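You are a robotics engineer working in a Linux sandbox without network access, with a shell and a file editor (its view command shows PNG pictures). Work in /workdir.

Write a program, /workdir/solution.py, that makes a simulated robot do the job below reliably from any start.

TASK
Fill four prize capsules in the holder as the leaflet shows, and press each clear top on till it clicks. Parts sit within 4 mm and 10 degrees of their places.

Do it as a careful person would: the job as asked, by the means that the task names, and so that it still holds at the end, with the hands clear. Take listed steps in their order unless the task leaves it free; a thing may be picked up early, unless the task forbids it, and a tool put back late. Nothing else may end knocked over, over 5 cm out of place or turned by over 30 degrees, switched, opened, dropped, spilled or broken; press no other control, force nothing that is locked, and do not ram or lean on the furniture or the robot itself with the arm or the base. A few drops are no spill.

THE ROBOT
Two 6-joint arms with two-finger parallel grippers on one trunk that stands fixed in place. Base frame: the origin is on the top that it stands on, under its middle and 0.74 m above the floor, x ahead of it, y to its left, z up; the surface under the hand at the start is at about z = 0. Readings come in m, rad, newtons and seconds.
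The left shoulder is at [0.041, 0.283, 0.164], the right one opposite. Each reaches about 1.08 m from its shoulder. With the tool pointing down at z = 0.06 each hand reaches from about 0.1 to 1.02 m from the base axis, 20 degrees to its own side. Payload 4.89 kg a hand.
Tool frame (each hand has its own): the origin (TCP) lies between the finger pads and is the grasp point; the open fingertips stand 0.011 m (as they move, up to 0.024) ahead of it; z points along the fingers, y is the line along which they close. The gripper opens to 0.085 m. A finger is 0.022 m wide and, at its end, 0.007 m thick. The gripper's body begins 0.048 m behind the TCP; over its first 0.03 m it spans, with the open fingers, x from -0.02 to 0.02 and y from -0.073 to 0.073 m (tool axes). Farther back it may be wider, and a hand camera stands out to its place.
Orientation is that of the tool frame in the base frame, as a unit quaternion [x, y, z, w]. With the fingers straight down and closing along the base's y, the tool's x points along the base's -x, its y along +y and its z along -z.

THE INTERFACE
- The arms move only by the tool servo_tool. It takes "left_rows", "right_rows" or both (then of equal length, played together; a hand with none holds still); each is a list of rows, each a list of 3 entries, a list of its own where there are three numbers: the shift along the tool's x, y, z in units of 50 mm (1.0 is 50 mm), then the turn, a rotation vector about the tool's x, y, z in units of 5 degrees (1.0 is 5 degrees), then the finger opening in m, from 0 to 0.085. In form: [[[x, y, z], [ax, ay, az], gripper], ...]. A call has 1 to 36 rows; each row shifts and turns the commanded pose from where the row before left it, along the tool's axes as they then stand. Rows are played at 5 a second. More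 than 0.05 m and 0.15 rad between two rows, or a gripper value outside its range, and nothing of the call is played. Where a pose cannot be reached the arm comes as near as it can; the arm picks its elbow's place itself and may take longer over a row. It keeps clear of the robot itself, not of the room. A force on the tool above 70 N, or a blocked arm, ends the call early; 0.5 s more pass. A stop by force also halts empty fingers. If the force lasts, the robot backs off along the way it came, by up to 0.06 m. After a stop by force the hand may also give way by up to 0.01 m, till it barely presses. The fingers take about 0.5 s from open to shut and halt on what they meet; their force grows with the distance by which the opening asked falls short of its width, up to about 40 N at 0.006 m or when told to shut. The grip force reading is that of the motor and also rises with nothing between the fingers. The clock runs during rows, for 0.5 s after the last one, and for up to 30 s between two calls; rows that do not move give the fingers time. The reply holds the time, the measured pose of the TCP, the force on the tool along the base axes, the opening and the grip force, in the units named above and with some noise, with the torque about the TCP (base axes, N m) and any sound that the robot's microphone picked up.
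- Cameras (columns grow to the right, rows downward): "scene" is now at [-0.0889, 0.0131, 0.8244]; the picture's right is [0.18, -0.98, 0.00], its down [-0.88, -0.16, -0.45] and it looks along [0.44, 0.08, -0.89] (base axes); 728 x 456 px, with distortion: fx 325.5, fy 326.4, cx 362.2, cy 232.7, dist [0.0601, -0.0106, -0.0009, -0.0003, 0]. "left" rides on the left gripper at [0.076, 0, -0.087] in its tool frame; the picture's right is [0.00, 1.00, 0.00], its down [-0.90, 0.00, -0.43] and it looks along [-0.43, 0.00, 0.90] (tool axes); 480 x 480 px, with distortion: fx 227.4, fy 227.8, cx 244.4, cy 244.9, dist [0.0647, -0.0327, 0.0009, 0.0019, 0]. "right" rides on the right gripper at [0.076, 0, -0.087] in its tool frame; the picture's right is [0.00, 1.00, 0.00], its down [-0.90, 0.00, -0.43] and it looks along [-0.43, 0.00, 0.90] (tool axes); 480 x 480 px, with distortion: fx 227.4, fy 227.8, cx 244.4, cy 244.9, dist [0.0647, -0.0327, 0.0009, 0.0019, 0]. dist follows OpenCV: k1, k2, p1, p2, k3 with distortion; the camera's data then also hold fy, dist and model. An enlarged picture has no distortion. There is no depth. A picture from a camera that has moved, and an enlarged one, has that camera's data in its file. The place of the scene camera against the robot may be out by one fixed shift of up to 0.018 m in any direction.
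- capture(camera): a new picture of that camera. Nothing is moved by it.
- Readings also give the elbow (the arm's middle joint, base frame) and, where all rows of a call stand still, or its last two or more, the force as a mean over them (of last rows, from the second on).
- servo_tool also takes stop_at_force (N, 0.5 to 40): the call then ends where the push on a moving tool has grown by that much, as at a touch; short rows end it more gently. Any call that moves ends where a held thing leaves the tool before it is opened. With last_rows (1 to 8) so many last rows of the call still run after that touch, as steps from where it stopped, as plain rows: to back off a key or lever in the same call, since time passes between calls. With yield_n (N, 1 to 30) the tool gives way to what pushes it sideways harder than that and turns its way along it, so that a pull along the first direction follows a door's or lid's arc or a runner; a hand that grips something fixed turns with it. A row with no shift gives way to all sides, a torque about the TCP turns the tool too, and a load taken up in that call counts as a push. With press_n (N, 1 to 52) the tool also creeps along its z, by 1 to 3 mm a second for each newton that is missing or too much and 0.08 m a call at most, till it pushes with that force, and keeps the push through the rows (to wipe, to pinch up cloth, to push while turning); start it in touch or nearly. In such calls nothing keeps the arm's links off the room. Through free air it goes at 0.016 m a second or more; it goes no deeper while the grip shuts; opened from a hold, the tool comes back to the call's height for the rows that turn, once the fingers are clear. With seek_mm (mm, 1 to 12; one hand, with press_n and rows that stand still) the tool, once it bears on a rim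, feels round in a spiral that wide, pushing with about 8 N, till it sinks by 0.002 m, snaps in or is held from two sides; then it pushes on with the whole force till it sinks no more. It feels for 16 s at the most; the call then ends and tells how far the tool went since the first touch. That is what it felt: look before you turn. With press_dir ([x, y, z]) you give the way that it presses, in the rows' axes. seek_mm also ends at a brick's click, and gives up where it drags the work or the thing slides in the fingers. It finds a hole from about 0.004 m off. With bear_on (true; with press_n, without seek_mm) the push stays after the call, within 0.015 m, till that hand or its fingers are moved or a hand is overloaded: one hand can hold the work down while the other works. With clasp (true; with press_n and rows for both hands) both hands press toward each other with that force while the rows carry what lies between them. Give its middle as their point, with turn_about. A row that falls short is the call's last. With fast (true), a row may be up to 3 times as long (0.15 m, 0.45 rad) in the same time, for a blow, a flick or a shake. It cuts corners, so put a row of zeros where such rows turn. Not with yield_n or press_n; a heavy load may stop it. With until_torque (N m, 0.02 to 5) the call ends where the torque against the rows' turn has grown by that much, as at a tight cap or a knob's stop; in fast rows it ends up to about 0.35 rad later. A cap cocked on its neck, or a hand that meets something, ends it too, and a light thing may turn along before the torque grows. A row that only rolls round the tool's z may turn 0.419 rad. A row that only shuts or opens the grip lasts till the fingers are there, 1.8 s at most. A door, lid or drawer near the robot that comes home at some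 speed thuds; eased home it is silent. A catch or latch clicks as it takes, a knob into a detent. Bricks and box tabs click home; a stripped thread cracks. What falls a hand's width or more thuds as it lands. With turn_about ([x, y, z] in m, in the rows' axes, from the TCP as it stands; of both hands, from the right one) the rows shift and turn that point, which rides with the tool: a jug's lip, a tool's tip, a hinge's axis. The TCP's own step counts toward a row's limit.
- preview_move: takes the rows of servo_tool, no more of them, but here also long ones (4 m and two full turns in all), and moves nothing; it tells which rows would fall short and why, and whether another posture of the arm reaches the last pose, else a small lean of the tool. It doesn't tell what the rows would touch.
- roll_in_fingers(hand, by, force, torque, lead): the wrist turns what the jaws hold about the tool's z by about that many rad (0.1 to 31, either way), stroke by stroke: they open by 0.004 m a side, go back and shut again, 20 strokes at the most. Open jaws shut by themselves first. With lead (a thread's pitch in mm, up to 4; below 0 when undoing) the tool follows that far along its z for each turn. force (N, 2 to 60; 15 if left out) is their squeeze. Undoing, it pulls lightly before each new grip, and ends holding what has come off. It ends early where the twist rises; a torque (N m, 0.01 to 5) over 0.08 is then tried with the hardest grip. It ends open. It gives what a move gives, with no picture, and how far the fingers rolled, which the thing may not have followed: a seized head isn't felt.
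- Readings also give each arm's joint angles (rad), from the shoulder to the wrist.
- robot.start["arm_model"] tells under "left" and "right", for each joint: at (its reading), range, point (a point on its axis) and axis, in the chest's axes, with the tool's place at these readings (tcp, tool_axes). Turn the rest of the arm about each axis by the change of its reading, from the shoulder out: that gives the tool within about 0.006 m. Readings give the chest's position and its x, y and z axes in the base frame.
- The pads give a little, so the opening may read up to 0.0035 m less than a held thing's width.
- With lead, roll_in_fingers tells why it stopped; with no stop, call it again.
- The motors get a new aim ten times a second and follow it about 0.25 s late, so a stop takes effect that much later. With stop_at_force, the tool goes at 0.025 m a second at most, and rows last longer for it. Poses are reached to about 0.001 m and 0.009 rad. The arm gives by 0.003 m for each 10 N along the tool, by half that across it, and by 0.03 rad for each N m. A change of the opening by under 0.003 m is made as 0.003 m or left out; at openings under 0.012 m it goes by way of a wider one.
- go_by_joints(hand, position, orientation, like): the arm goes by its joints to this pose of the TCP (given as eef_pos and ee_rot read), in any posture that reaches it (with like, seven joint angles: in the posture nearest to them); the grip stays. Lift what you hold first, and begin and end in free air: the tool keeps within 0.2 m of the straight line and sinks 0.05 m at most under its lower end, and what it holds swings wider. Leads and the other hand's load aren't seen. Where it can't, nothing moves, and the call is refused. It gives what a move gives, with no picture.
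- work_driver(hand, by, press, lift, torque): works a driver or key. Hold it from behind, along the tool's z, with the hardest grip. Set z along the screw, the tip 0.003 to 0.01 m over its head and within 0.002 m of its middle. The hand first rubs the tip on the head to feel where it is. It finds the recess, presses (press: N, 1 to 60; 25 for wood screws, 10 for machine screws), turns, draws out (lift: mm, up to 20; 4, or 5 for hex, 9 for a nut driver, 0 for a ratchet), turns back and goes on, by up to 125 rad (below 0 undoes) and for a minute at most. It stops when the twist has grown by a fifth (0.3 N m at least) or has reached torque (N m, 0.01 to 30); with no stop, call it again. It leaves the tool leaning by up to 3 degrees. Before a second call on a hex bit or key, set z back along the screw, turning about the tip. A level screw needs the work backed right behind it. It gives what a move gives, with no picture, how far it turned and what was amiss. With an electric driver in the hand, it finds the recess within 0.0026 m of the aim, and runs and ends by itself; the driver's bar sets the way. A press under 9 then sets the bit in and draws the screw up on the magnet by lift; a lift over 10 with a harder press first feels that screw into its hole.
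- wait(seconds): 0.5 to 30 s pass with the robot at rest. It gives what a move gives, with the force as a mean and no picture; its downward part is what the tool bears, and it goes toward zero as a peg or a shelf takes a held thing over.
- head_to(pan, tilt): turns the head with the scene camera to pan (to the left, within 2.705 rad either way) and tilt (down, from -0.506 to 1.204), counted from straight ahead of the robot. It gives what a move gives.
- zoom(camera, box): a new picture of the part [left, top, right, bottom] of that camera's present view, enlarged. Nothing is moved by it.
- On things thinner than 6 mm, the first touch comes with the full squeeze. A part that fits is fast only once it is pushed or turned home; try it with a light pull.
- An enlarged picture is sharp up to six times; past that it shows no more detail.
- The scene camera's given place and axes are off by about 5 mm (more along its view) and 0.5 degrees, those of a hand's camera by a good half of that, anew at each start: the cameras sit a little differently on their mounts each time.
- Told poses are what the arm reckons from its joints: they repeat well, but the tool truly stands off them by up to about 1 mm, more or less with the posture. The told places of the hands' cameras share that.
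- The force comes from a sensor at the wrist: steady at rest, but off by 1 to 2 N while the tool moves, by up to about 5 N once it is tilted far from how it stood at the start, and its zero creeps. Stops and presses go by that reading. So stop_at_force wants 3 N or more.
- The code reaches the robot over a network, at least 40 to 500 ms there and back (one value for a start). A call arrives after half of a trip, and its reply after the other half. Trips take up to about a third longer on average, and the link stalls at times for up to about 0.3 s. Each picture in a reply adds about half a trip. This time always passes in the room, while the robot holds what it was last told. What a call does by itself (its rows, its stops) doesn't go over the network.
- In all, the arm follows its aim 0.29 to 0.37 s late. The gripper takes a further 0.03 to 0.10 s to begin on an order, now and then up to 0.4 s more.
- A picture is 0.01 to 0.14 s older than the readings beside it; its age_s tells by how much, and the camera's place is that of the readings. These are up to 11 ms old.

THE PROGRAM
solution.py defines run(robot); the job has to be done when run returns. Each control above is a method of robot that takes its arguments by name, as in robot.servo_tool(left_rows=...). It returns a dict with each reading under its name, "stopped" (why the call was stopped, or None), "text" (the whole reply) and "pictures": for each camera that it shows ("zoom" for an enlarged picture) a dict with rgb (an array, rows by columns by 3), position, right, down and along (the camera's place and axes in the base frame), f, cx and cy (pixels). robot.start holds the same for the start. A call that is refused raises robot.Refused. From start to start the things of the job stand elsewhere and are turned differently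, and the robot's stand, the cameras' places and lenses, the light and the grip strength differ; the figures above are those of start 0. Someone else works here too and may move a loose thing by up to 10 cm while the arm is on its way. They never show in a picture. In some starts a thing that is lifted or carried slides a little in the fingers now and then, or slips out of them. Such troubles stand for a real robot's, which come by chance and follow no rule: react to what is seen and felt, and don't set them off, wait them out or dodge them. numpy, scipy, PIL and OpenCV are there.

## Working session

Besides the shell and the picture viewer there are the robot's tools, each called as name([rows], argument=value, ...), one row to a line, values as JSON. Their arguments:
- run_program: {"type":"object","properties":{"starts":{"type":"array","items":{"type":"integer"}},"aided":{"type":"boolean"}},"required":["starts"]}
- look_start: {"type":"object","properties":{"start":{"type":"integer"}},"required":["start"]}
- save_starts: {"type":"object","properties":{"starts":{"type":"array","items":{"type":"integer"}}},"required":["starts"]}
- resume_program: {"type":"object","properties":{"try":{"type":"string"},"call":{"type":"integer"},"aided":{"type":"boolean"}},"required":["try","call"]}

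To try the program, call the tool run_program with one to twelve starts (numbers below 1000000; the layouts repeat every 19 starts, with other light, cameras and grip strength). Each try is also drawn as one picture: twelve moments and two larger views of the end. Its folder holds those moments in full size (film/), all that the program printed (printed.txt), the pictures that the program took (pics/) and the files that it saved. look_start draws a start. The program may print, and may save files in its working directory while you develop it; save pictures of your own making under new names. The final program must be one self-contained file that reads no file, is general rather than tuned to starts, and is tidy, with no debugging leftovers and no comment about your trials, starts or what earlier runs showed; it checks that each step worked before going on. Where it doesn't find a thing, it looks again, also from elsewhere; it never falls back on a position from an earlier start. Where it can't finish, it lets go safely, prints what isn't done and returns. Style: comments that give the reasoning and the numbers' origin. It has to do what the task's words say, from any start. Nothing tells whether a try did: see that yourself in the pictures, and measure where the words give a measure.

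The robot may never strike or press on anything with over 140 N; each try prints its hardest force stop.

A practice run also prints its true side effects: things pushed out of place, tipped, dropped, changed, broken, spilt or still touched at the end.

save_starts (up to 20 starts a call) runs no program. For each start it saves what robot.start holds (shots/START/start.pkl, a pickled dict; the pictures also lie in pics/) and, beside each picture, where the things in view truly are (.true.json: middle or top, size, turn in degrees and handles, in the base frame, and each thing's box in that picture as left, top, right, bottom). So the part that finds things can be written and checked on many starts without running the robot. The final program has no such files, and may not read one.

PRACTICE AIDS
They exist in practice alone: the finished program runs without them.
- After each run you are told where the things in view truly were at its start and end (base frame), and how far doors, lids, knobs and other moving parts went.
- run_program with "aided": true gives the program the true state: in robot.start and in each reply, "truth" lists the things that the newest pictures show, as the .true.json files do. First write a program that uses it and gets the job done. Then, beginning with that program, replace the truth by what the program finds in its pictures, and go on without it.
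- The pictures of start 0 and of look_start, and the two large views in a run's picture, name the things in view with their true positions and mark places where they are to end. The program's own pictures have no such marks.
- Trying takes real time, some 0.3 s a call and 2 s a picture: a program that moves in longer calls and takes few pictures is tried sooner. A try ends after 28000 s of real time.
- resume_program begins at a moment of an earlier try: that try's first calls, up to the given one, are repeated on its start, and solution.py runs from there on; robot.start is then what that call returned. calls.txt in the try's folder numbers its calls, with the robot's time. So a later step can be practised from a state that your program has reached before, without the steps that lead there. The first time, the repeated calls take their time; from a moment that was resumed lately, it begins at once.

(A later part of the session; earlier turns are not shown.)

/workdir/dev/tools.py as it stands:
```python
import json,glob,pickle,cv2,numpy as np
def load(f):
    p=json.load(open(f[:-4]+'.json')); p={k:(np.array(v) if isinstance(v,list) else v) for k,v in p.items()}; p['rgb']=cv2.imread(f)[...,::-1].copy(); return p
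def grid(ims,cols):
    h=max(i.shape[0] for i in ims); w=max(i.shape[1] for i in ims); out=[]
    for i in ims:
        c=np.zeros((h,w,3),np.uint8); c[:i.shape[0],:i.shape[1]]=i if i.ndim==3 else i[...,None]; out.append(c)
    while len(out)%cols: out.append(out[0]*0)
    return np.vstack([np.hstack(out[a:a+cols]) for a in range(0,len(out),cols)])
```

```bash
cd /workdir; cat tmp/fitprobe.py; echo ------; cat tmp/fitholder.py; echo -----; cat tmp/sheet.py; echo ----; cat solution.py | sed -n '/^def run/,$p'
```

```text
import sys; sys.path.insert(0,'dev')
from base0 import *; from tools import *
import re
UP=np.array([0,0,1.])
def ik(P,R):
    # left arm, batch
    z=R[:,:,2]; W=P-0.242*z-[0.06,0.42,0.164]
    d=np.hypot(W[:,0],W[:,1]); a=np.arctan2(W[:,1],W[:,0])+np.arcsin(np.minimum(1,0.134/d))
    er=np.c_[np.cos(a),np.sin(a),0*a]; el=np.c_[-np.sin(a),np.cos(a),0*a]
    ax=np.cross(z,el); s=np.linalg.norm(ax,axis=1); ax/=s[:,None]
    V=W-0.1*ax; r=(V*er).sum(1); h=V[:,2]; L=np.hypot(r,h)
    q4=np.arccos(np.clip((L*L-.425**2-.392**2)/(2*.425*.392),-1,1))
    q2=np.arctan2(r,h)-np.arctan2(.392*np.sin(q4),.425+.392*np.cos(q4))
    q5=q2+q4+np.pi/2-np.arctan2((ax*er).sum(1),ax[:,2])
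    q6=np.arctan2(s,-(z*el).sum(1))
    q7=np.arctan2((R[:,:,1]*ax).sum(1),-(R[:,:,0]*ax).sum(1))
    B=np.array([0.06,0.42,0.164]); E=B+.425*(np.sin(q2)[:,None]*er+np.cos(q2)[:,None]*UP)
    w2=B+V; w1=w2+.127*el
    caps=dict(base=(B-[0,0,.164]+0*er,B+[0,0,.02]+0*er,.06),sh=(B-.038*el,B-.158*el,.06),ua=(B-.138*el,E-.138*el,.05),
      el=(E-.027*el,E-.147*el,.055),fa=(E-.007*el,w1,.038),w1=(w1+.02*el,w1-.12*el,.04),w2=(w2-.01*ax,w2+.11*ax,.04),w3=(B+W-.02*z,P-.11*z,.04))
    return np.c_[-a,q2,q4,q5,q6,q7],caps
def segd(X,a,b):
    ab=(b-a)[:,None]; t=np.clip(((X-a[:,None])*ab).sum(-1)/(ab*ab).sum(-1),0,1); return np.linalg.norm(X-a[:,None]-t[...,None]*ab,axis=-1)
def boxd(X,lo,hi):
    q=np.maximum(np.array(lo)-X,X-np.array(hi)); return np.linalg.norm(np.maximum(q,0),axis=-1)+np.minimum(q.max(-1),0)
def hand(g):
    tip=0.011+0.057*(np.sqrt(1-((g/2-.0052)/.057)**2)-.756); S=[]
    for s in (-1,1):
        for x in (-.005,.005):
            for z in (.006,.018,.03): S.append([x,s*(g/2+.006),tip-z,.007])
        S+=[[0,s*(g/2+.019),tip-.048,.016],[0,s*(g/4+.04),-.05,.016],[0,s*.056,-.075,.016],[0,s*.022,-.07,.026]]
    S+=[[.08,0,-.097,.024],[.055,0,-.115,.012],[-.04,0,-.095,.02],[0,0,-.11,.04]]
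    return np.array(S)
if __name__=='__main__':
    s=pickle.load(open('shots/0/start.pkl','rb')); print(ik(np.array([[0.1195, 0.1506, 0.1497]]),Rot.from_quat([[0.751, 0.66, -0.001, 0.001]]).as_matrix())[0])
    out,data=pickle.load(open('runs/006_start0/probe.pkl','rb')); H=hand(.065); rows=[]
    for poses,txt in data:
        m=re.search(r'\(row (\d): ([^;]*)',txt); 
        if m and m.group(1)!='4': continue
        P=np.linspace(poses[2][0],poses[3][0],14); R=np.array([poses[3][1]]*14); q,c=ik(P,R)
        X=P[:,None]+np.einsum('nij,kj->nki',R,H[:,:3]); r=H[:,3]
        W=np.concatenate([np.linspace(c[k][0],c[k][1],6,axis=1) for k in ('w1','w2','w3')],1); F=np.linspace(c['fa'][0],c['fa'][1],20,axis=1)
        f={}
        for nm,Y,rr in (('hand',X,r),('wrist',W,.04),('fa',F,.038)):
            for k in ('base','sh','ua'):
                if nm=='fa' and k=='ua': continue
                f[nm+'-'+k]=(segd(Y,*c[k][:2])-c[k][2]-rr).min()
            f[nm+'-mast']=min((boxd(Y,[-.11,-.027,.088],[.075,.027,.105])-rr).min(),(segd(Y,np.zeros((14,3))+[0,0,.1],np.zeros((14,3))+[-.14,0,.75])-.02-rr).min(),(np.hypot(np.hypot(Y[...,0],Y[...,1]).clip(.05)-.05,(Y[...,2]-.042).clip(0))-rr).min())
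        f['hand-fa']=(segd(X,*c['fa'][:2])-.038-r).min()
        lim=min(2.862-q[:,2].max(),3.054-abs(q[:,5]).max(),q[:,1].min()+1.658,q[:,4].min()-.15,2.967-q[:,4].max(),4.76-q[:,3].max())
        k=min(f,key=f.get); rows.append((m.group(2)[:28] if m else 'ok',k,f[k],lim))
    import collections
    print(collections.Counter(r[0] for r in rows))
    for k in sorted(set(r[1] for r in rows)):
        ok=sorted(r[2] for r in rows if r[1]==k and r[0]=='ok'); bad=sorted(r[2] for r in rows if r[1]==k and r[0]!='ok' and r[3]>0.02)
        print(k,len(ok),len(bad),'ok min',np.round(ok[:6],3),'bad max',np.round(bad[-12:],3))
    print([ (r[0],r[1],round(r[2],3),round(r[3],2)) for r in rows if r[0]!='ok' and r[2]>0.025 and r[3]>0.02][:30])
    print(sorted(round(r[3],2) for r in rows if r[0]=='ok')[:10])
------
import sys; sys.path.insert(0,'dev')
from base0 import *; from tools import *
from scipy.optimize import least_squares
from scipy.ndimage import map_coordinates
fs=sorted(glob.glob('runs/007_start0/pics/*zoom.png')); P=[load(f) for f in fs]
def pix(p,X,m):
    A=Rot.from_matrix(np.c_[p['right'],p['down'],p['along']]).as_matrix()
    d=((X-p['position'])@A-m[:3])@Rot.from_rotvec(m[3:6]).as_matrix()
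    return d[...,:2]/d[...,2:]*p['f']+[p['cx'],p['cy']]
def model(x,k,kind,t):
    hx,hy,yaw,pitch,rin,rout,h,zp=x[12:20]
    c=np.array([[1,1],[1,-1],[-1,1],[-1,-1]])[k]*pitch/2
    r=np.where(kind==0,rin,rout); z=np.where(kind==1,zp+h,zp)
    q=c+r[:,None]*np.c_[np.cos(t),np.sin(t)]
    return np.c_[hx+q[:,0]*np.cos(yaw)-q[:,1]*np.sin(yaw),hy+q[:,0]*np.sin(yaw)+q[:,1]*np.cos(yaw),z]
x=np.r_[np.zeros(12),0.24,0,0,0.08,0.016,0.029,0.007,0.005]
for p in P:
    f=p['rgb'].astype(np.float32); p['sat']=cv2.GaussianBlur((f.max(2)-f.min(2))/(f.max(2)+20),(0,0),.8)
for it,L in enumerate((16,10,5,3,3)):
    obs=[]
    for i,p in enumerate(P):
        m=x[6*(i//7):]; t=np.tile(np.arange(48)*np.pi/24,8); k=np.repeat(np.arange(4),96); kind=np.tile(np.repeat([0,1],48),4)
        X=model(x,k,kind,t); rad=np.c_[np.cos(t+x[14]),np.sin(t+x[14])]; facing=((p['position']-X)[:,:2]*rad).sum(1)>0
        kind=np.where((kind==1)&facing,2,kind); X=model(x,k,kind,t); u=pix(p,X,m); d=pix(p,model(x,k,kind,t+.01),m)-u; n=np.c_[d[:,1],-d[:,0]]; n/=np.linalg.norm(n,axis=1)[:,None]
        out=pix(p,X+np.c_[rad*.001,0*t],m)-u; n*=np.sign((n*out).sum(1))[:,None]; n[kind==0]*=-1
        s=np.arange(-L,L+.1,.5); U=u[:,None]+s[:,None]*n[:,None]; v=map_coordinates(p['sat'],[U[...,1],U[...,0]],order=1,mode='nearest'); g=-np.gradient(v,axis=1)
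        j=g.argmax(1); ok=(g.max(1)>.02)&(j>0)&(j<len(s)-1)&(u.min(1)>5)&(u.max(1)<475); j=j.clip(1,len(s)-2); a=np.arange(len(j)); off=s[j]+.25*(g[a,j-1]-g[a,j+1])/(g[a,j-1]-2*g[a,j]+g[a,j+1]-1e-9)
        obs.append((k[ok],kind[ok],t[ok],(u+off[:,None]*n)[ok],n[ok]))
    def res(x,split=False):
        r=[((pix(p,model(x,*o[:3]),x[6*(i//7):])-o[3])*o[4]).sum(1) for i,(p,o) in enumerate(zip(P,obs))]
        return r if split else np.concatenate(r+[[(x[19]-.005)*1e5]])
    x=least_squares(res,x,loss='soft_l1',f_scale=.5,x_scale=1e-3).x
    print(np.round(x*1000,2))
print([ (len(r),round(float(np.median(abs(r))),2)) for r in res(x,True)])
np.save('tmp/cal0.npy',x)
np.set_printoptions(suppress=True,linewidth=200)
for i,(p,o) in enumerate(zip(P,obs)):
    f=lambda m:((pix(p,model(x,*o[:3]),m)-o[3])*o[4]).sum(1)
    r=least_squares(f,x[6*(i//7):][:6],loss='soft_l1',f_scale=.5,x_scale=1e-3)
    X=np.array([x[12],x[13],.005]); m0=x[6*(i//7):][:6]
    d=(pix(p,X,r.x)-pix(p,X,m0))/p['f']*((X-p['position'])@p['along'])
    print(i,np.round(r.x*1000,2),np.round(np.median(abs(r.fun)),2),'shift mm',np.round(d*1000,2), 'base', np.round(1000*(d[0]*p['right']+d[1]*p['down']),2))
-----
import sys,cv2,numpy as np,os
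# usage: sheet.py out cols size files...
out,cols,size=sys.argv[1],int(sys.argv[2]),int(sys.argv[3]); ims=[]
for f in sys.argv[4:]:
    im=cv2.imread(f); s=size/max(im.shape[:2]); im=cv2.resize(im,None,fx=s,fy=s,interpolation=cv2.INTER_AREA if s<1 else cv2.INTER_CUBIC)
    c=np.zeros((size,size,3),np.uint8); c[:im.shape[0],:im.shape[1]]=im[:size,:size]; cv2.putText(c,os.path.basename(f)[:-4],(4,14),0,.45,(0,0,255),1); ims.append(c)
while len(ims)%cols: ims.append(ims[0]*0)
cv2.imwrite(out,np.vstack([np.hstack(ims[a:a+cols]) for a in range(0,len(ims),cols)]))
----
def run(robot):
    L=Arm(robot,'left'); R=Arm(robot,'right'); Arm.loud=False
    L.go([0.33,0.25,0.33],down(0)); R.go([0.33,-0.25,0.33],down(0))
    Z=np.array([0,0,1.])
    import os
    try: k0=len(open('/workdir/tmp/count').read())
    except Exception as e: k0=int(round(robot.start['pictures']['scene']['f']*10)); print(e)
    try: open('/workdir/tmp/count','a').write('x')
    except Exception as e: print(e)
    cross=k0%2
    for A,name,cup in ((L,'flower',[.26,.31]),(R,'heart',[.34,.02]),(R,'star',[.35,.11])):
        def get(name,near=None):
            t=[t for t in truth(robot,A.side) if name in t['name']]
            if near is not None: t.sort(key=lambda t:np.hypot(*(np.array(t['centre'][:2])-near[:2])))
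            t=t[0]; return np.array(t['centre'])*[1,1,0],t['yaw'],t['tilt'],t['foot_top_z']
        c,yaw,tilt,_=get(name)
        for k in range(2):
            y=np.radians((yaw+90*cross+90)%180-90); z=.015-.004+.0241
            A.go(c+Z*.07,down(y),g=.036); c,yaw,tilt,_=get(name)
        e=exact(A,c+Z*z); A.go(A.p,g=.018,still=3); gap=A.gap; z0=A.mp[2]
        A.go(c+Z*.09); A.go(np.r_[cup,.09]); B=get('cup',cup)[0]
        e2=exact(A,B+Z*(.0285+.0241)); f=A.r[A.side+'_force']
        A.zoom(A.mp+Z*-.024,.03)
        A.go(A.p,g=gap+.008,still=2); A.go(B+Z*.08)
        c2,y2,t2,zz=get(name); B2=get('cup',cup)[0]; A.zoom(B+Z*.02,.03)
        print('RES',name,'cross',cross,e,e2,f,gap,'off',np.round((c2-B2)[:2]*1e3),'cup moved',np.round((B2-B)[:2]*1e3),(y2-yaw+180)%360-180,t2,zz)
        A.go([0.33,0.3 if A is L else -0.2,0.3],down(0))
        if A is L: A.go([.33,.45,.33])
```

View /workdir/start0/pics/000_scene.png

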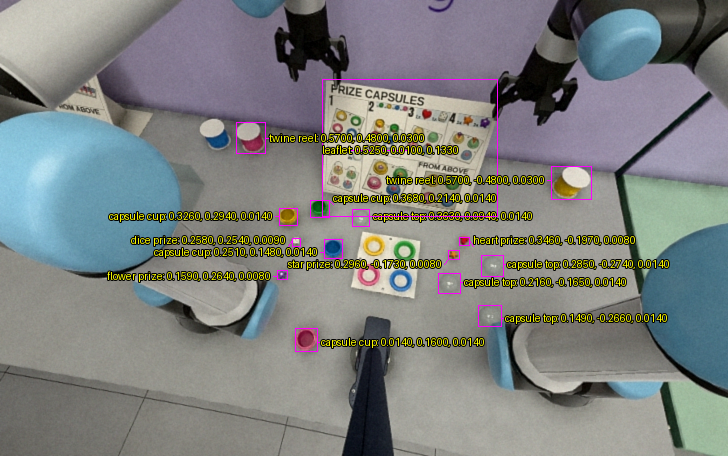

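```bash
cd /workdir; ls runs/012_start*/pics runs/005_start0/pics runs/003_start0/pics runs/008_start0/pics; python tmp/sheet.py tmp/a.png 6 300 runs/012_start8/pics/*zoom.png runs/012_start27/pics/*zoom.png runs/012_start46/pics/*zoom.png runs/012_start65/pics/*zoom.png; python -c "
import json; t=json.load(open('shots/3/pics/000_scene.true.json')); print(json.dumps(t)[:2500])"
```

```text
runs/003_start0/pics:
000_left.json
000_left.png
000_right.json
000_right.png
000_scene.json
000_scene.png
003_left.json
003_left.png
004_zoom.json
004_zoom.png
006_left.json
006_left.png
007_zoom.json
007_zoom.png
010_left.json
010_left.png
011_zoom.json
011_zoom.png
014_left.json
014_left.png
015_zoom.json
015_zoom.png
019_left.json
019_left.png
020_zoom.json
020_zoom.png
025_right.json
025_right.png
026_zoom.json
026_zoom.png
027_zoom.json
027_zoom.png
028_zoom.json
028_zoom.png

runs/005_start0/pics:
000_left.json
000_left.png
000_right.json
000_right.png
000_scene.json
000_scene.png
012_left.json
012_left.png
015_left.json
015_left.png
017_left.json
017_left.png
019_left.json
019_left.png
022_left.json
022_left.png
024_left.json
024_left.png

runs/008_start0/pics:
000_left.json
000_left.png
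000_right.json
000_right.png
000_scene.json
000_scene.png
039_zoom.json
039_zoom.png
045_left.json
045_left.png
055_zoom.json
055_zoom.png
063_zoom.json
063_zoom.png
067_right.json
067_right.png
068_zoom.json
068_zoom.png
076_zoom.json
076_zoom.png
079_zoom.json
079_zoom.png
086_zoom.json
086_zoom.png
090_right.json
090_right.png
092_right.json
092_right.png
095_right.json
095_right.png
097_right.json
097_right.png
100_right.json
100_right.png
101_zoom.json
101_zoom.png
104_right.json
104_right.png
105_zoom.json
105_zoom.png

runs/012_start27/pics:
000_left.json
000_left.png
000_right.json
000_right.png
000_scene.json
000_scene.png
003_left.json
003_left.png
006_left.json
006_left.png
008_left.json
008_left.png
015_left.json
015_left.png
019_zoom.json
019_zoom.png
022_left.json
022_left.png
023_left.json
023_left.png
024_zoom.json
024_zoom.png
028_right.json
028_right.png
030_right.json
030_right.png
033_right.json
033_right.png
040_right.json
040_right.png
044_zoom.json
044_zoom.png
047_right.json
047_right.png
048_right.json
048_right.png
049_zoom.json
049_zoom.png
052_right.json
052_right.png
054_right.json
054_right.png
056_right.json
056_right.png
064_right.json
064_right.png
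067_zoom.json
067_zoom.png
071_right.json
071_right.png
072_right.json
072_right.png
073_zoom.json
073_zoom.png

runs/012_start46/pics:
000_left.json
000_left.png
000_right.json
000_right.png
000_scene.json
000_scene.png
004_left.json
004_left.png
006_left.json
006_left.png
008_left.json
008_left.png
016_left.json
016_left.png
019_zoom.json
019_zoom.png
023_left.json
023_left.png
024_left.json
024_left.png
025_zoom.json
025_zoom.png
029_right.json
029_right.png
031_right.json
031_right.png
033_right.json
033_right.png
041_right.json
041_right.png
044_zoom.json
044_zoom.png
048_right.json
048_right.png
049_right.json
049_right.png
050_zoom.json
050_zoom.png
052_right.json
052_right.png
055_right.json
055_right.png
057_right.json
057_right.png
064_right.json
064_right.png
068_zoom.json
068_zoom.png
071_right.json
071_right.png
072_right.json
072_right.png
073_zoom.json
073_zoom.png

runs/012_start65/pics:
000_left.json
000_left.png
000_right.json
000_right.png
000_scene.json
000_scene.png
003_left.json
003_left.png
006_left.json
006_left.png
008_left.json
008_left.png
015_left.json
015_left.png
019_zoom.json
019_zoom.png
022_left.json
022_left.png
023_left.json
023_left.png
024_zoom.json
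024_zoom.png
028_right.json
028_right.png
030_right.json
030_right.png
033_right.json
033_right.png
040_right.json
040_right.png
044_zoom.json
044_zoom.png
047_right.json
047_right.png
048_right.json
048_right.png
049_zoom.json
049_zoom.png
052_right.json
052_right.png
055_right.json
055_right.png
057_right.json
057_right.png
064_right.json
064_right.png
068_zoom.json
068_zoom.png
071_right.json
071_right.png
072_right.json
072_right.png
073_zoom.json
073_zoom.png

runs/012_start8/pics:
000_left.json
000_left.png
000_right.json
000_right.png
000_scene.json
000_scene.png
003_left.json
003_left.png
006_left.json
006_left.png
008_left.json
008_left.png
015_left.json
015_left.png
018_zoom.json
018_zoom.png
022_left.json
022_left.png
023_left.json
023_left.png
024_zoom.json
024_zoom.png
027_right.json
027_right.png
030_right.json
030_right.png
032_right.json
032_right.png
039_right.json
039_right.png
043_zoom.json
043_zoom.png
046_right.json
046_right.png
047_right.json
047_right.png
048_zoom.json
048_zoom.png
051_right.json
051_right.png
053_right.json
053_right.png
055_right.json
055_right.png
062_right.json
062_right.png
066_zoom.json
066_zoom.png
069_right.json
069_right.png
070_right.json
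070_right.png
071_zoom.json
071_zoom.png
{"time_s": 0.0, "things": [{"name": "capsule cup", "centre": [0.395, 0.407, 0.014], "size": [0.05, 0.05, 0.028], "yaw": 124.0, "tilt": 0, "foot_top_z": [0.0, 0.028], "box": [252, 133, 272, 150]}, {"name": "dice prize", "centre": [0.292, -0.045, 0.009], "size": [0.018, 0.018, 0.018], "yaw": -151.0, "tilt": 0, "foot_top_z": [0.0, 0.018], "box": [414, 209, 423, 218]}, {"name": "capsule cup", "centre": [0.135, 0.232, 0.014], "size": [0.05, 0.05, 0.028], "yaw": 149.0, "tilt": 0, "foot_top_z": [0.0, 0.028], "box": [284, 234, 305, 254]}, {"name": "heart prize", "centre": [0.431, -0.128, 0.008], "size": [0.023, 0.021, 0.015], "yaw": -64.0, "tilt": 0, "foot_top_z": [0.0, 0.015], "box": [454, 169, 464, 179]}, {"name": "capsule cup", "centre": [0.164, 0.033, 0.014], "size": [0.05, 0.05, 0.028], "yaw": 13.0, "tilt": 0, "foot_top_z": [0.0, 0.028], "box": [368, 242, 389, 262]}, {"name": "flower prize", "centre": [0.229, 0.415, 0.008], "size": [0.022, 0.021, 0.015], "yaw": -4.0, "tilt": 0, "foot_top_z": [0.0, 0.015], "box": [235, 191, 245, 200]}, {"name": "capsule cup", "centre": [0.418, 0.095, 0.014], "size": [0.05, 0.05, 0.028], "yaw": -144.0, "tilt": 0, "foot_top_z": [0.0, 0.028], "box": [367, 150, 386, 168]}, {"name": "star prize", "centre": [0.392, -0.018, 0.008], "size": [0.023, 0.022, 0.015], "yaw": -9.0, "tilt": 0, "foot_top_z": [0.0, 0.015], "box": [411, 173, 421, 182]}, {"name": "capsule top", "centre": [0.179, -0.099, 0.014], "size": [0.051, 0.051, 0.027], "yaw": 154.0, "tilt": 0, "foot_top_z": [0.0, 0.027], "box": [421, 250, 443, 271]}, {"name": "capsule top", "centre": [0.376, -0.261, 0.014], "size": [0.051, 0.051, 0.027], "yaw": -129.0, "tilt": 0, "foot_top_z": [0.0, 0.027], "box": [498, 193, 519, 212]}, {"name": "capsule top", "centre":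 [0.343, -0.121, 0.014], "size": [0.051, 0.051, 0.027], "yaw": -174.0, "tilt": 0, "foot_top_z": [0.0, 0.027], "box": [441, 192, 461, 212]}, {"name": "capsule top", "centre": [0.014, -0.111, 0.014], "size": [0.051, 0.051, 0.027], "yaw": -171.0, "tilt": 0, "foot_top_z": [0.0, 0.027], "box": [414, 318, 437, 343]}, {"name": "leaflet", "centre": [0.585, 0.082, 0.133], "size": [0.42, 0.193, 0.265], "yaw": -89.0, "tilt": 0, "foot_top_z": [0.0, 0.265], "box": [313, 2, 507, 155]}, {"name": "twine reel", "centre": [0.62, -0.43, 0.03], "size": [0.072, 0.072, 0.06], "yaw": -100.0, "tilt": 0, "foot_top_z": [0.0, 0.06], "box": [566, 113, 609, 150]}, {"name": "twine reel", "centre": [0.62, 0.53, 0.03], "size": [0.072, 0.072, 0.06], "yaw": 
```

View /workdir/tmp/a.png

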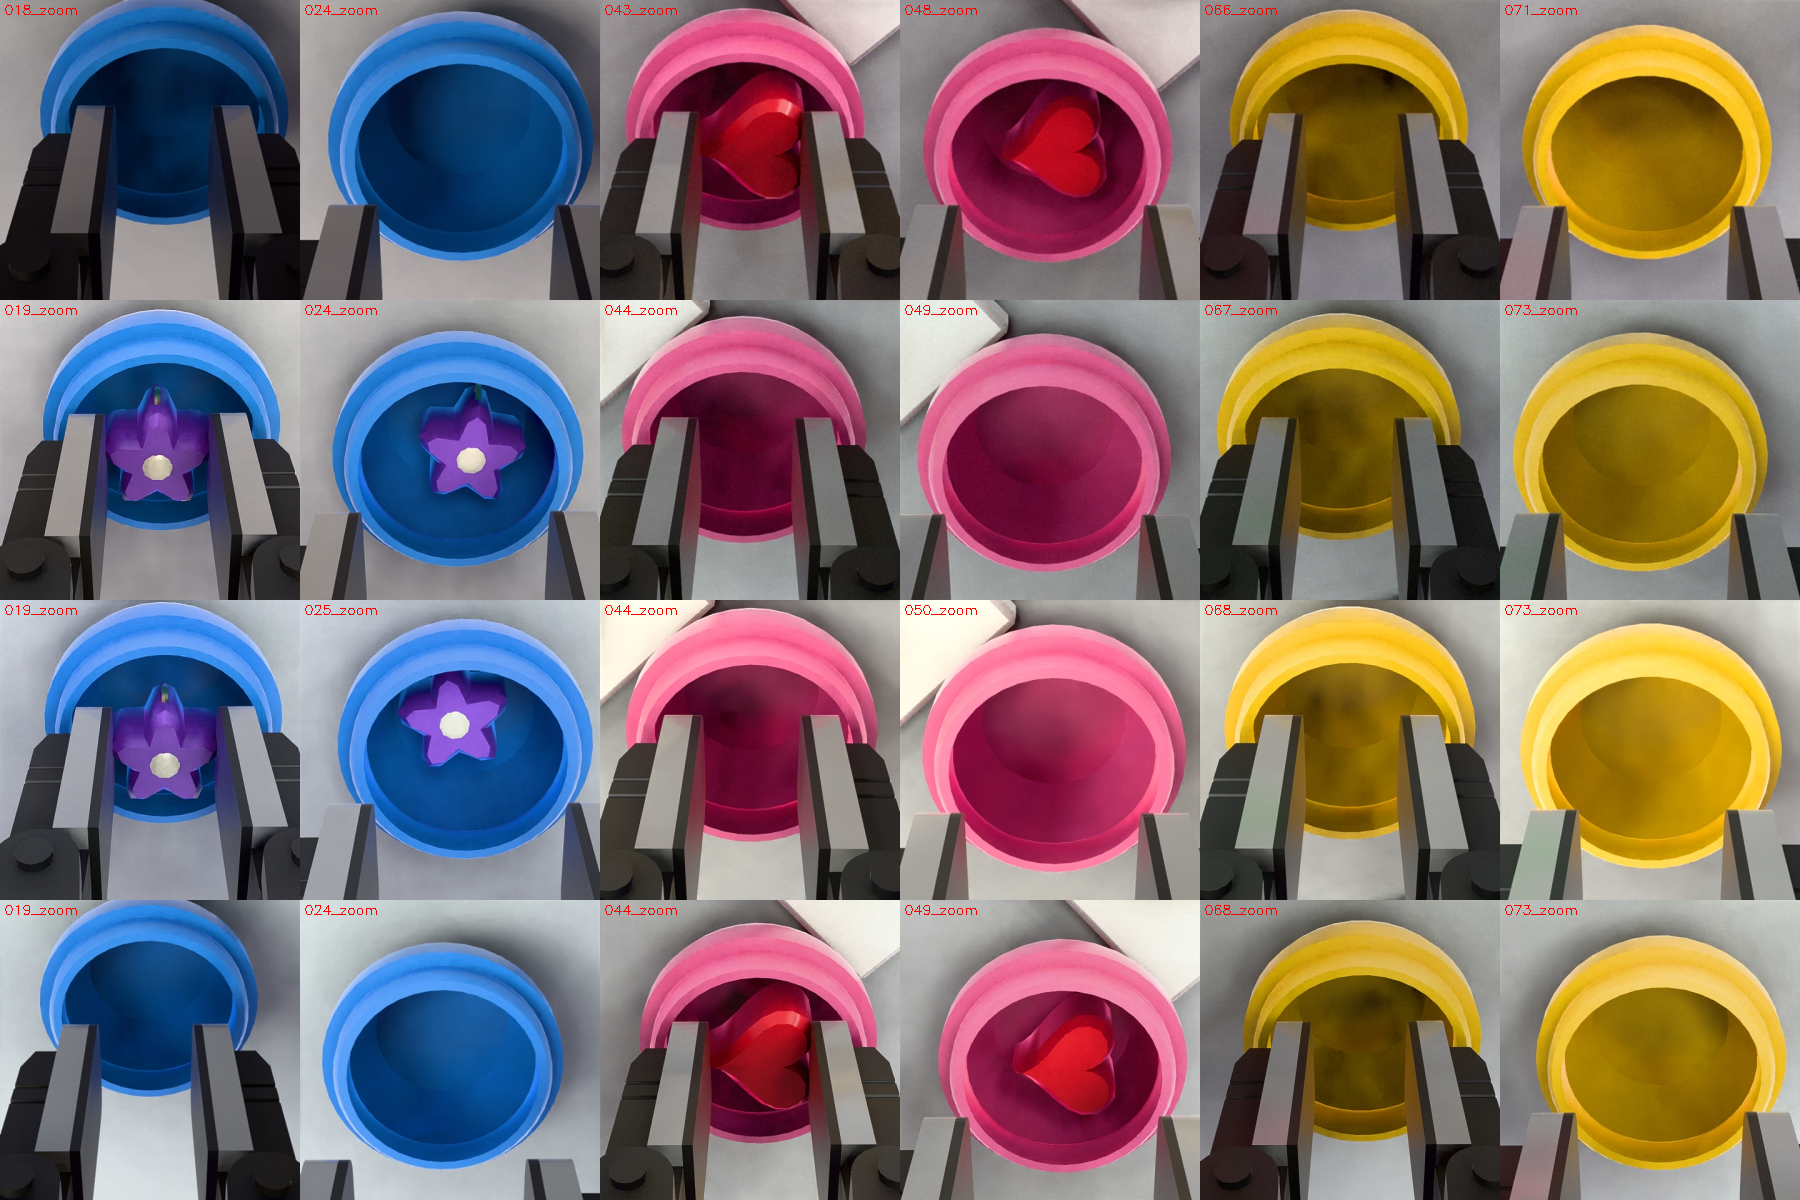

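```bash
cd /workdir; python tmp/sheet.py tmp/b.png 4 420 runs/003_start0/pics/*zoom.png; python tmp/sheet.py tmp/c.png 3 480 runs/005_start0/pics/0[12]*_left.png
```

```text
(no output)
```

View /workdir/tmp/b.png

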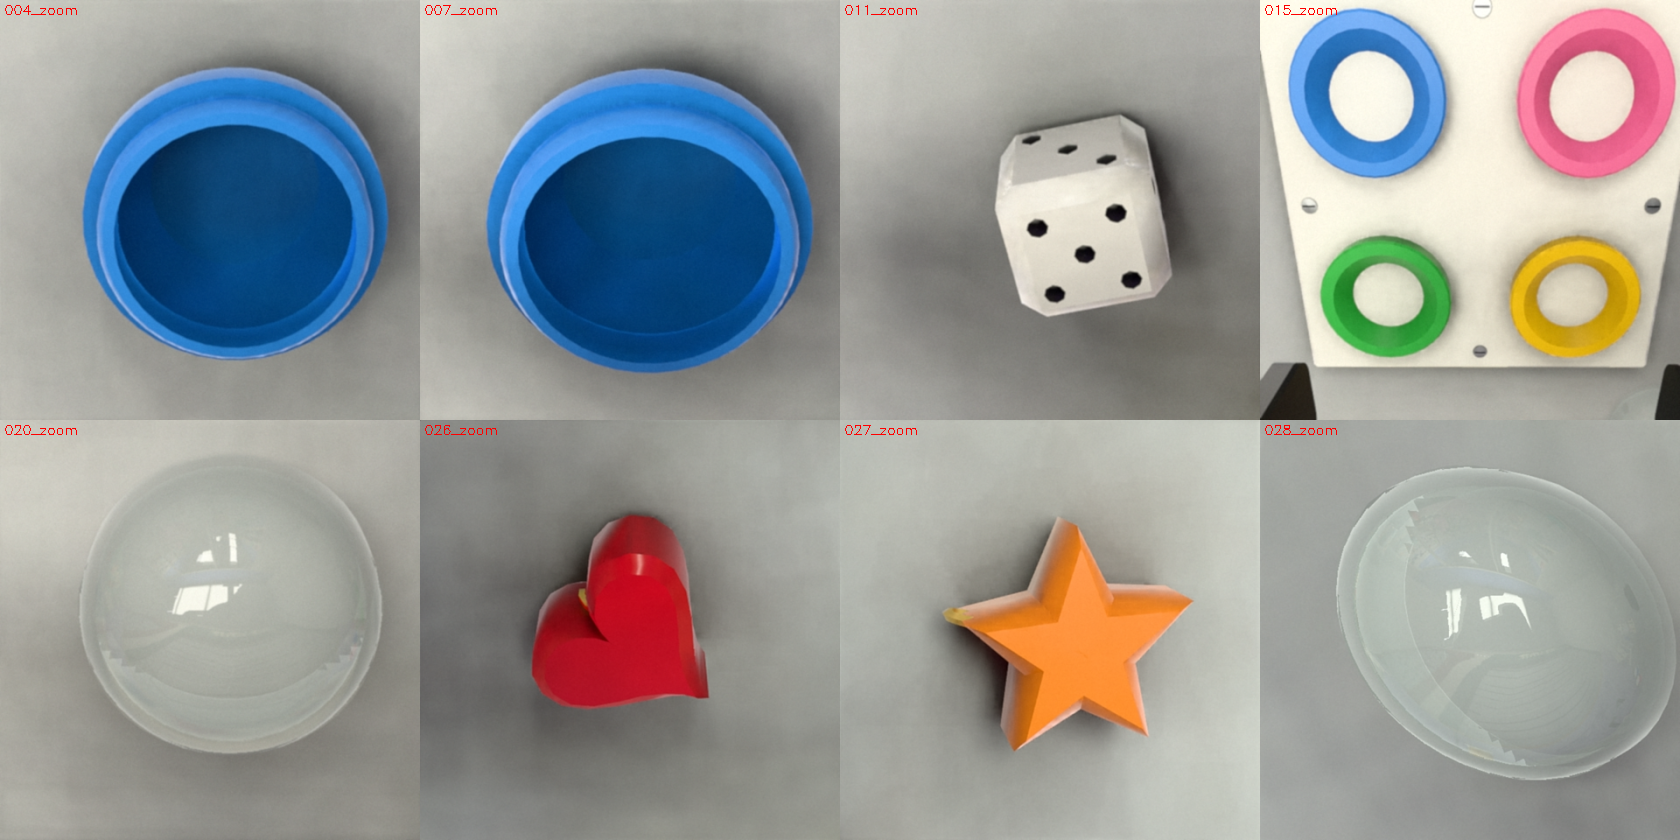

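View /workdir/tmp/c.png

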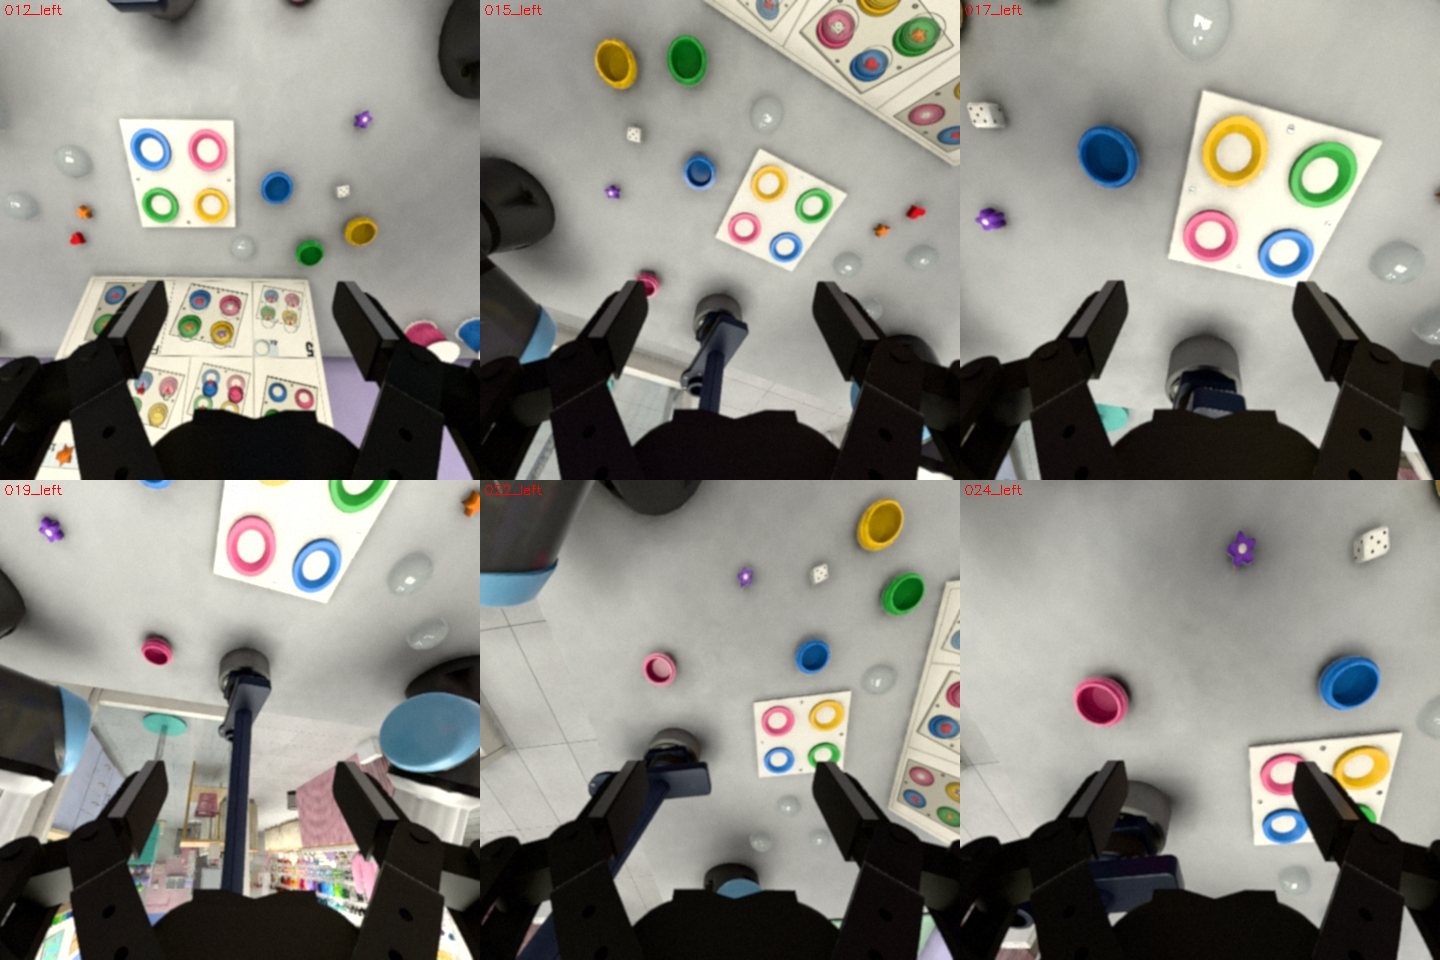

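```bash
cd /workdir; python - <<'E'
import sys; sys.path.insert(0,'dev')
from tools import *
ims=[]
for k in range(19):
    im=cv2.imread(f'shots/{k}/pics/000_scene.png'); im=cv2.resize(im,(480,300),interpolation=cv2.INTER_AREA); cv2.putText(im,str(k),(4,20),0,.7,(0,0,255),2); ims.append(im)
cv2.imwrite('tmp/a.png',grid(ims,4))
allt={}
for k in range(19):
    T={}
    for c in ('scene','left','right'):
        for t in json.load(open(f'shots/{k}/pics/000_{c}.true.json'))['things']: T[(t['name'],tuple(t['centre']))]=t
    allt[k]=list(T.values())
    print(k,' '.join(f"{t['name'].split()[-1][:3] if 'capsule' in t['name'] else t['name'][:3]}({t['centre'][0]*100:.0f},{t['centre'][1]*100:.0f})" for t in sorted(T.values(),key=lambda t:t['name'])))
pickle.dump(allt,open('tmp/layouts.pkl','wb'))
E
```

```text
0 cup(1,16) cup(25,15) cup(33,29) cup(37,21) top(36,9) top(15,-27) top(22,-16) top(28,-27) dic(26,25) flo(16,26) hea(35,-20) lea(52,1) sta(30,-17) twi(57,-48) twi(57,48)
1 cup(41,1) cup(29,23) cup(40,-12) cup(27,7) top(15,9) top(7,-17) top(24,-26) top(38,-29) dic(25,13) flo(17,-1) hea(24,-17) lea(58,-8) sta(30,-23) twi(62,-53) twi(62,43)
2 cup(22,12) cup(13,25) cup(30,18) cup(34,33) top(38,-31) top(5,-13) top(31,-20) top(6,-23) dic(5,-8) flo(15,13) hea(21,-27) lea(48,2) sta(25,-10) twi(52,48) twi(52,-48) twi(51,59)
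3 cup(40,41) cup(14,23) cup(16,3) cup(42,10) top(18,-10) top(38,-26) top(34,-12) top(1,-11) dic(29,-4) flo(23,42) hea(43,-13) lea(58,8) sta(39,-2) twi(62,-43) twi(62,53)
4 cup(18,16) cup(30,43) cup(19,3) cup(24,30) top(35,-23) top(22,-19) top(40,-11) top(19,-8) dic(42,-1) flo(40,12) hea(10,-17) lea(57,10) sta(40,6) twi(62,58) twi(62,-38) twi(61,69)
5 cup(22,32) cup(12,2) cup(43,18) cup(10,18) top(30,-14) top(25,-28) top(25,19) top(46,-25) dic(32,30) flo(32,21) hea(42,-5) lea(58,5) sta(35,-4) twi(62,53) twi(61,64) twi(62,-43)
6 cup(25,29) cup(41,13) cup(46,28) cup(24,13) top(38,-16) top(22,-32) top(40,-28) dic(40,-0) hea(16,-27) lea(59,-2) sta(45,-12) twi(62,-48) twi(62,48)
7 cup(38,12) cup(22,6) cup(16,-20) cup(26,28) top(29,-29) top(19,-29) top(42,-0) top(28,-42) dic(16,9) flo(20,-3) hea(42,-24) lea(59,-16) twi(62,-58) twi(62,38)
8 cup(34,2) cup(26,31) cup(35,11) cup(27,13) top(10,-0) top(18,-41) top(33,-40) top(8,-18) dic(18,12) flo(38,22) hea(36,-25) lea(51,-9) sta(36,-15) twi(57,-53)
9 cup(10,5) cup(23,-16) cup(31,-16) cup(27,34) top(17,-35) top(29,-34) top(37,-32) top(8,-21) dic(37,-24) flo(39,-12) hea(13,-11) lea(53,-2) sta(16,8) twi(57,-53) twi(57,43)
10 cup(20,6) cup(39,-15) cup(29,24) cup(32,14) top(13,-15) top(30,-41) top(41,-2) top(46,-34) dic(18,19) flo(9,21) hea(32,-26) lea(58,-7) sta(26,-27) twi(62,-53)
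11 cup(31,25) cup(41,39) cup(40,17) top(34,-18) top(51,-10) top(9,8) top(28,-6) dic(42,11) flo(41,26) hea(43,0) lea(58,19) sta(20,24) twi(62,58) twi(62,-38) twi(61,69)
12 cup(12,10) cup(18,1) cup(28,23) cup(40,4) top(35,-16) top(37,-38) top(23,13) top(35,-27) dic(39,12) flo(31,40) hea(8,-21) lea(59,-1) sta(12,-12) twi(62,-48)
13 cup(42,24) cup(22,44) cup(42,14) cup(13,28) top(14,-7) top(22,-23) top(40,-2) top(11,6) dic(35,39) flo(44,44) hea(46,-21) lea(58,9) sta(18,18) twi(62,-38) twi(62,58)
14 cup(23,-16) cup(14,29) cup(40,17) cup(47,29) top(14,-5) top(38,-11) top(34,-23) top(43,-35) dic(29,31) flo(23,16) hea(41,0) lea(59,-0) twi(62,48) twi(62,-48) twi(61,59)
15 cup(28,20) cup(5,10) cup(37,27) cup(10,25) top(17,-20) top(12,-11) top(29,-30) top(37,-13) dic(41,-2) flo(28,5) hea(25,-39) lea(53,-5) sta(43,-37) twi(57,-53) twi(57,43)
16 cup(31,29) cup(41,6) cup(20,14) cup(11,0) top(40,-13) top(26,-22) top(36,-47) top(12,-27) dic(30,3) flo(30,22) hea(36,-22) lea(58,-12) twi(62,-58) twi(62,38)
17 cup(15,22) cup(28,22) cup(37,22) top(9,-2) top(11,-13) top(32,-2) top(40,-16) cas(39,79) dic(41,32) flo(42,12) hea(22,-4) lea(58,8) sta(39,-6) twi(62,58) twi(61,69)
18 cup(14,2) cup(36,16) cup(42,6) cup(46,36) top(27,-36) top(15,-22) top(40,-11) top(23,-7) flo(29,35) hea(12,-8) lea(58,5) sta(36,-30) twi(62,53) twi(62,-43)
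```

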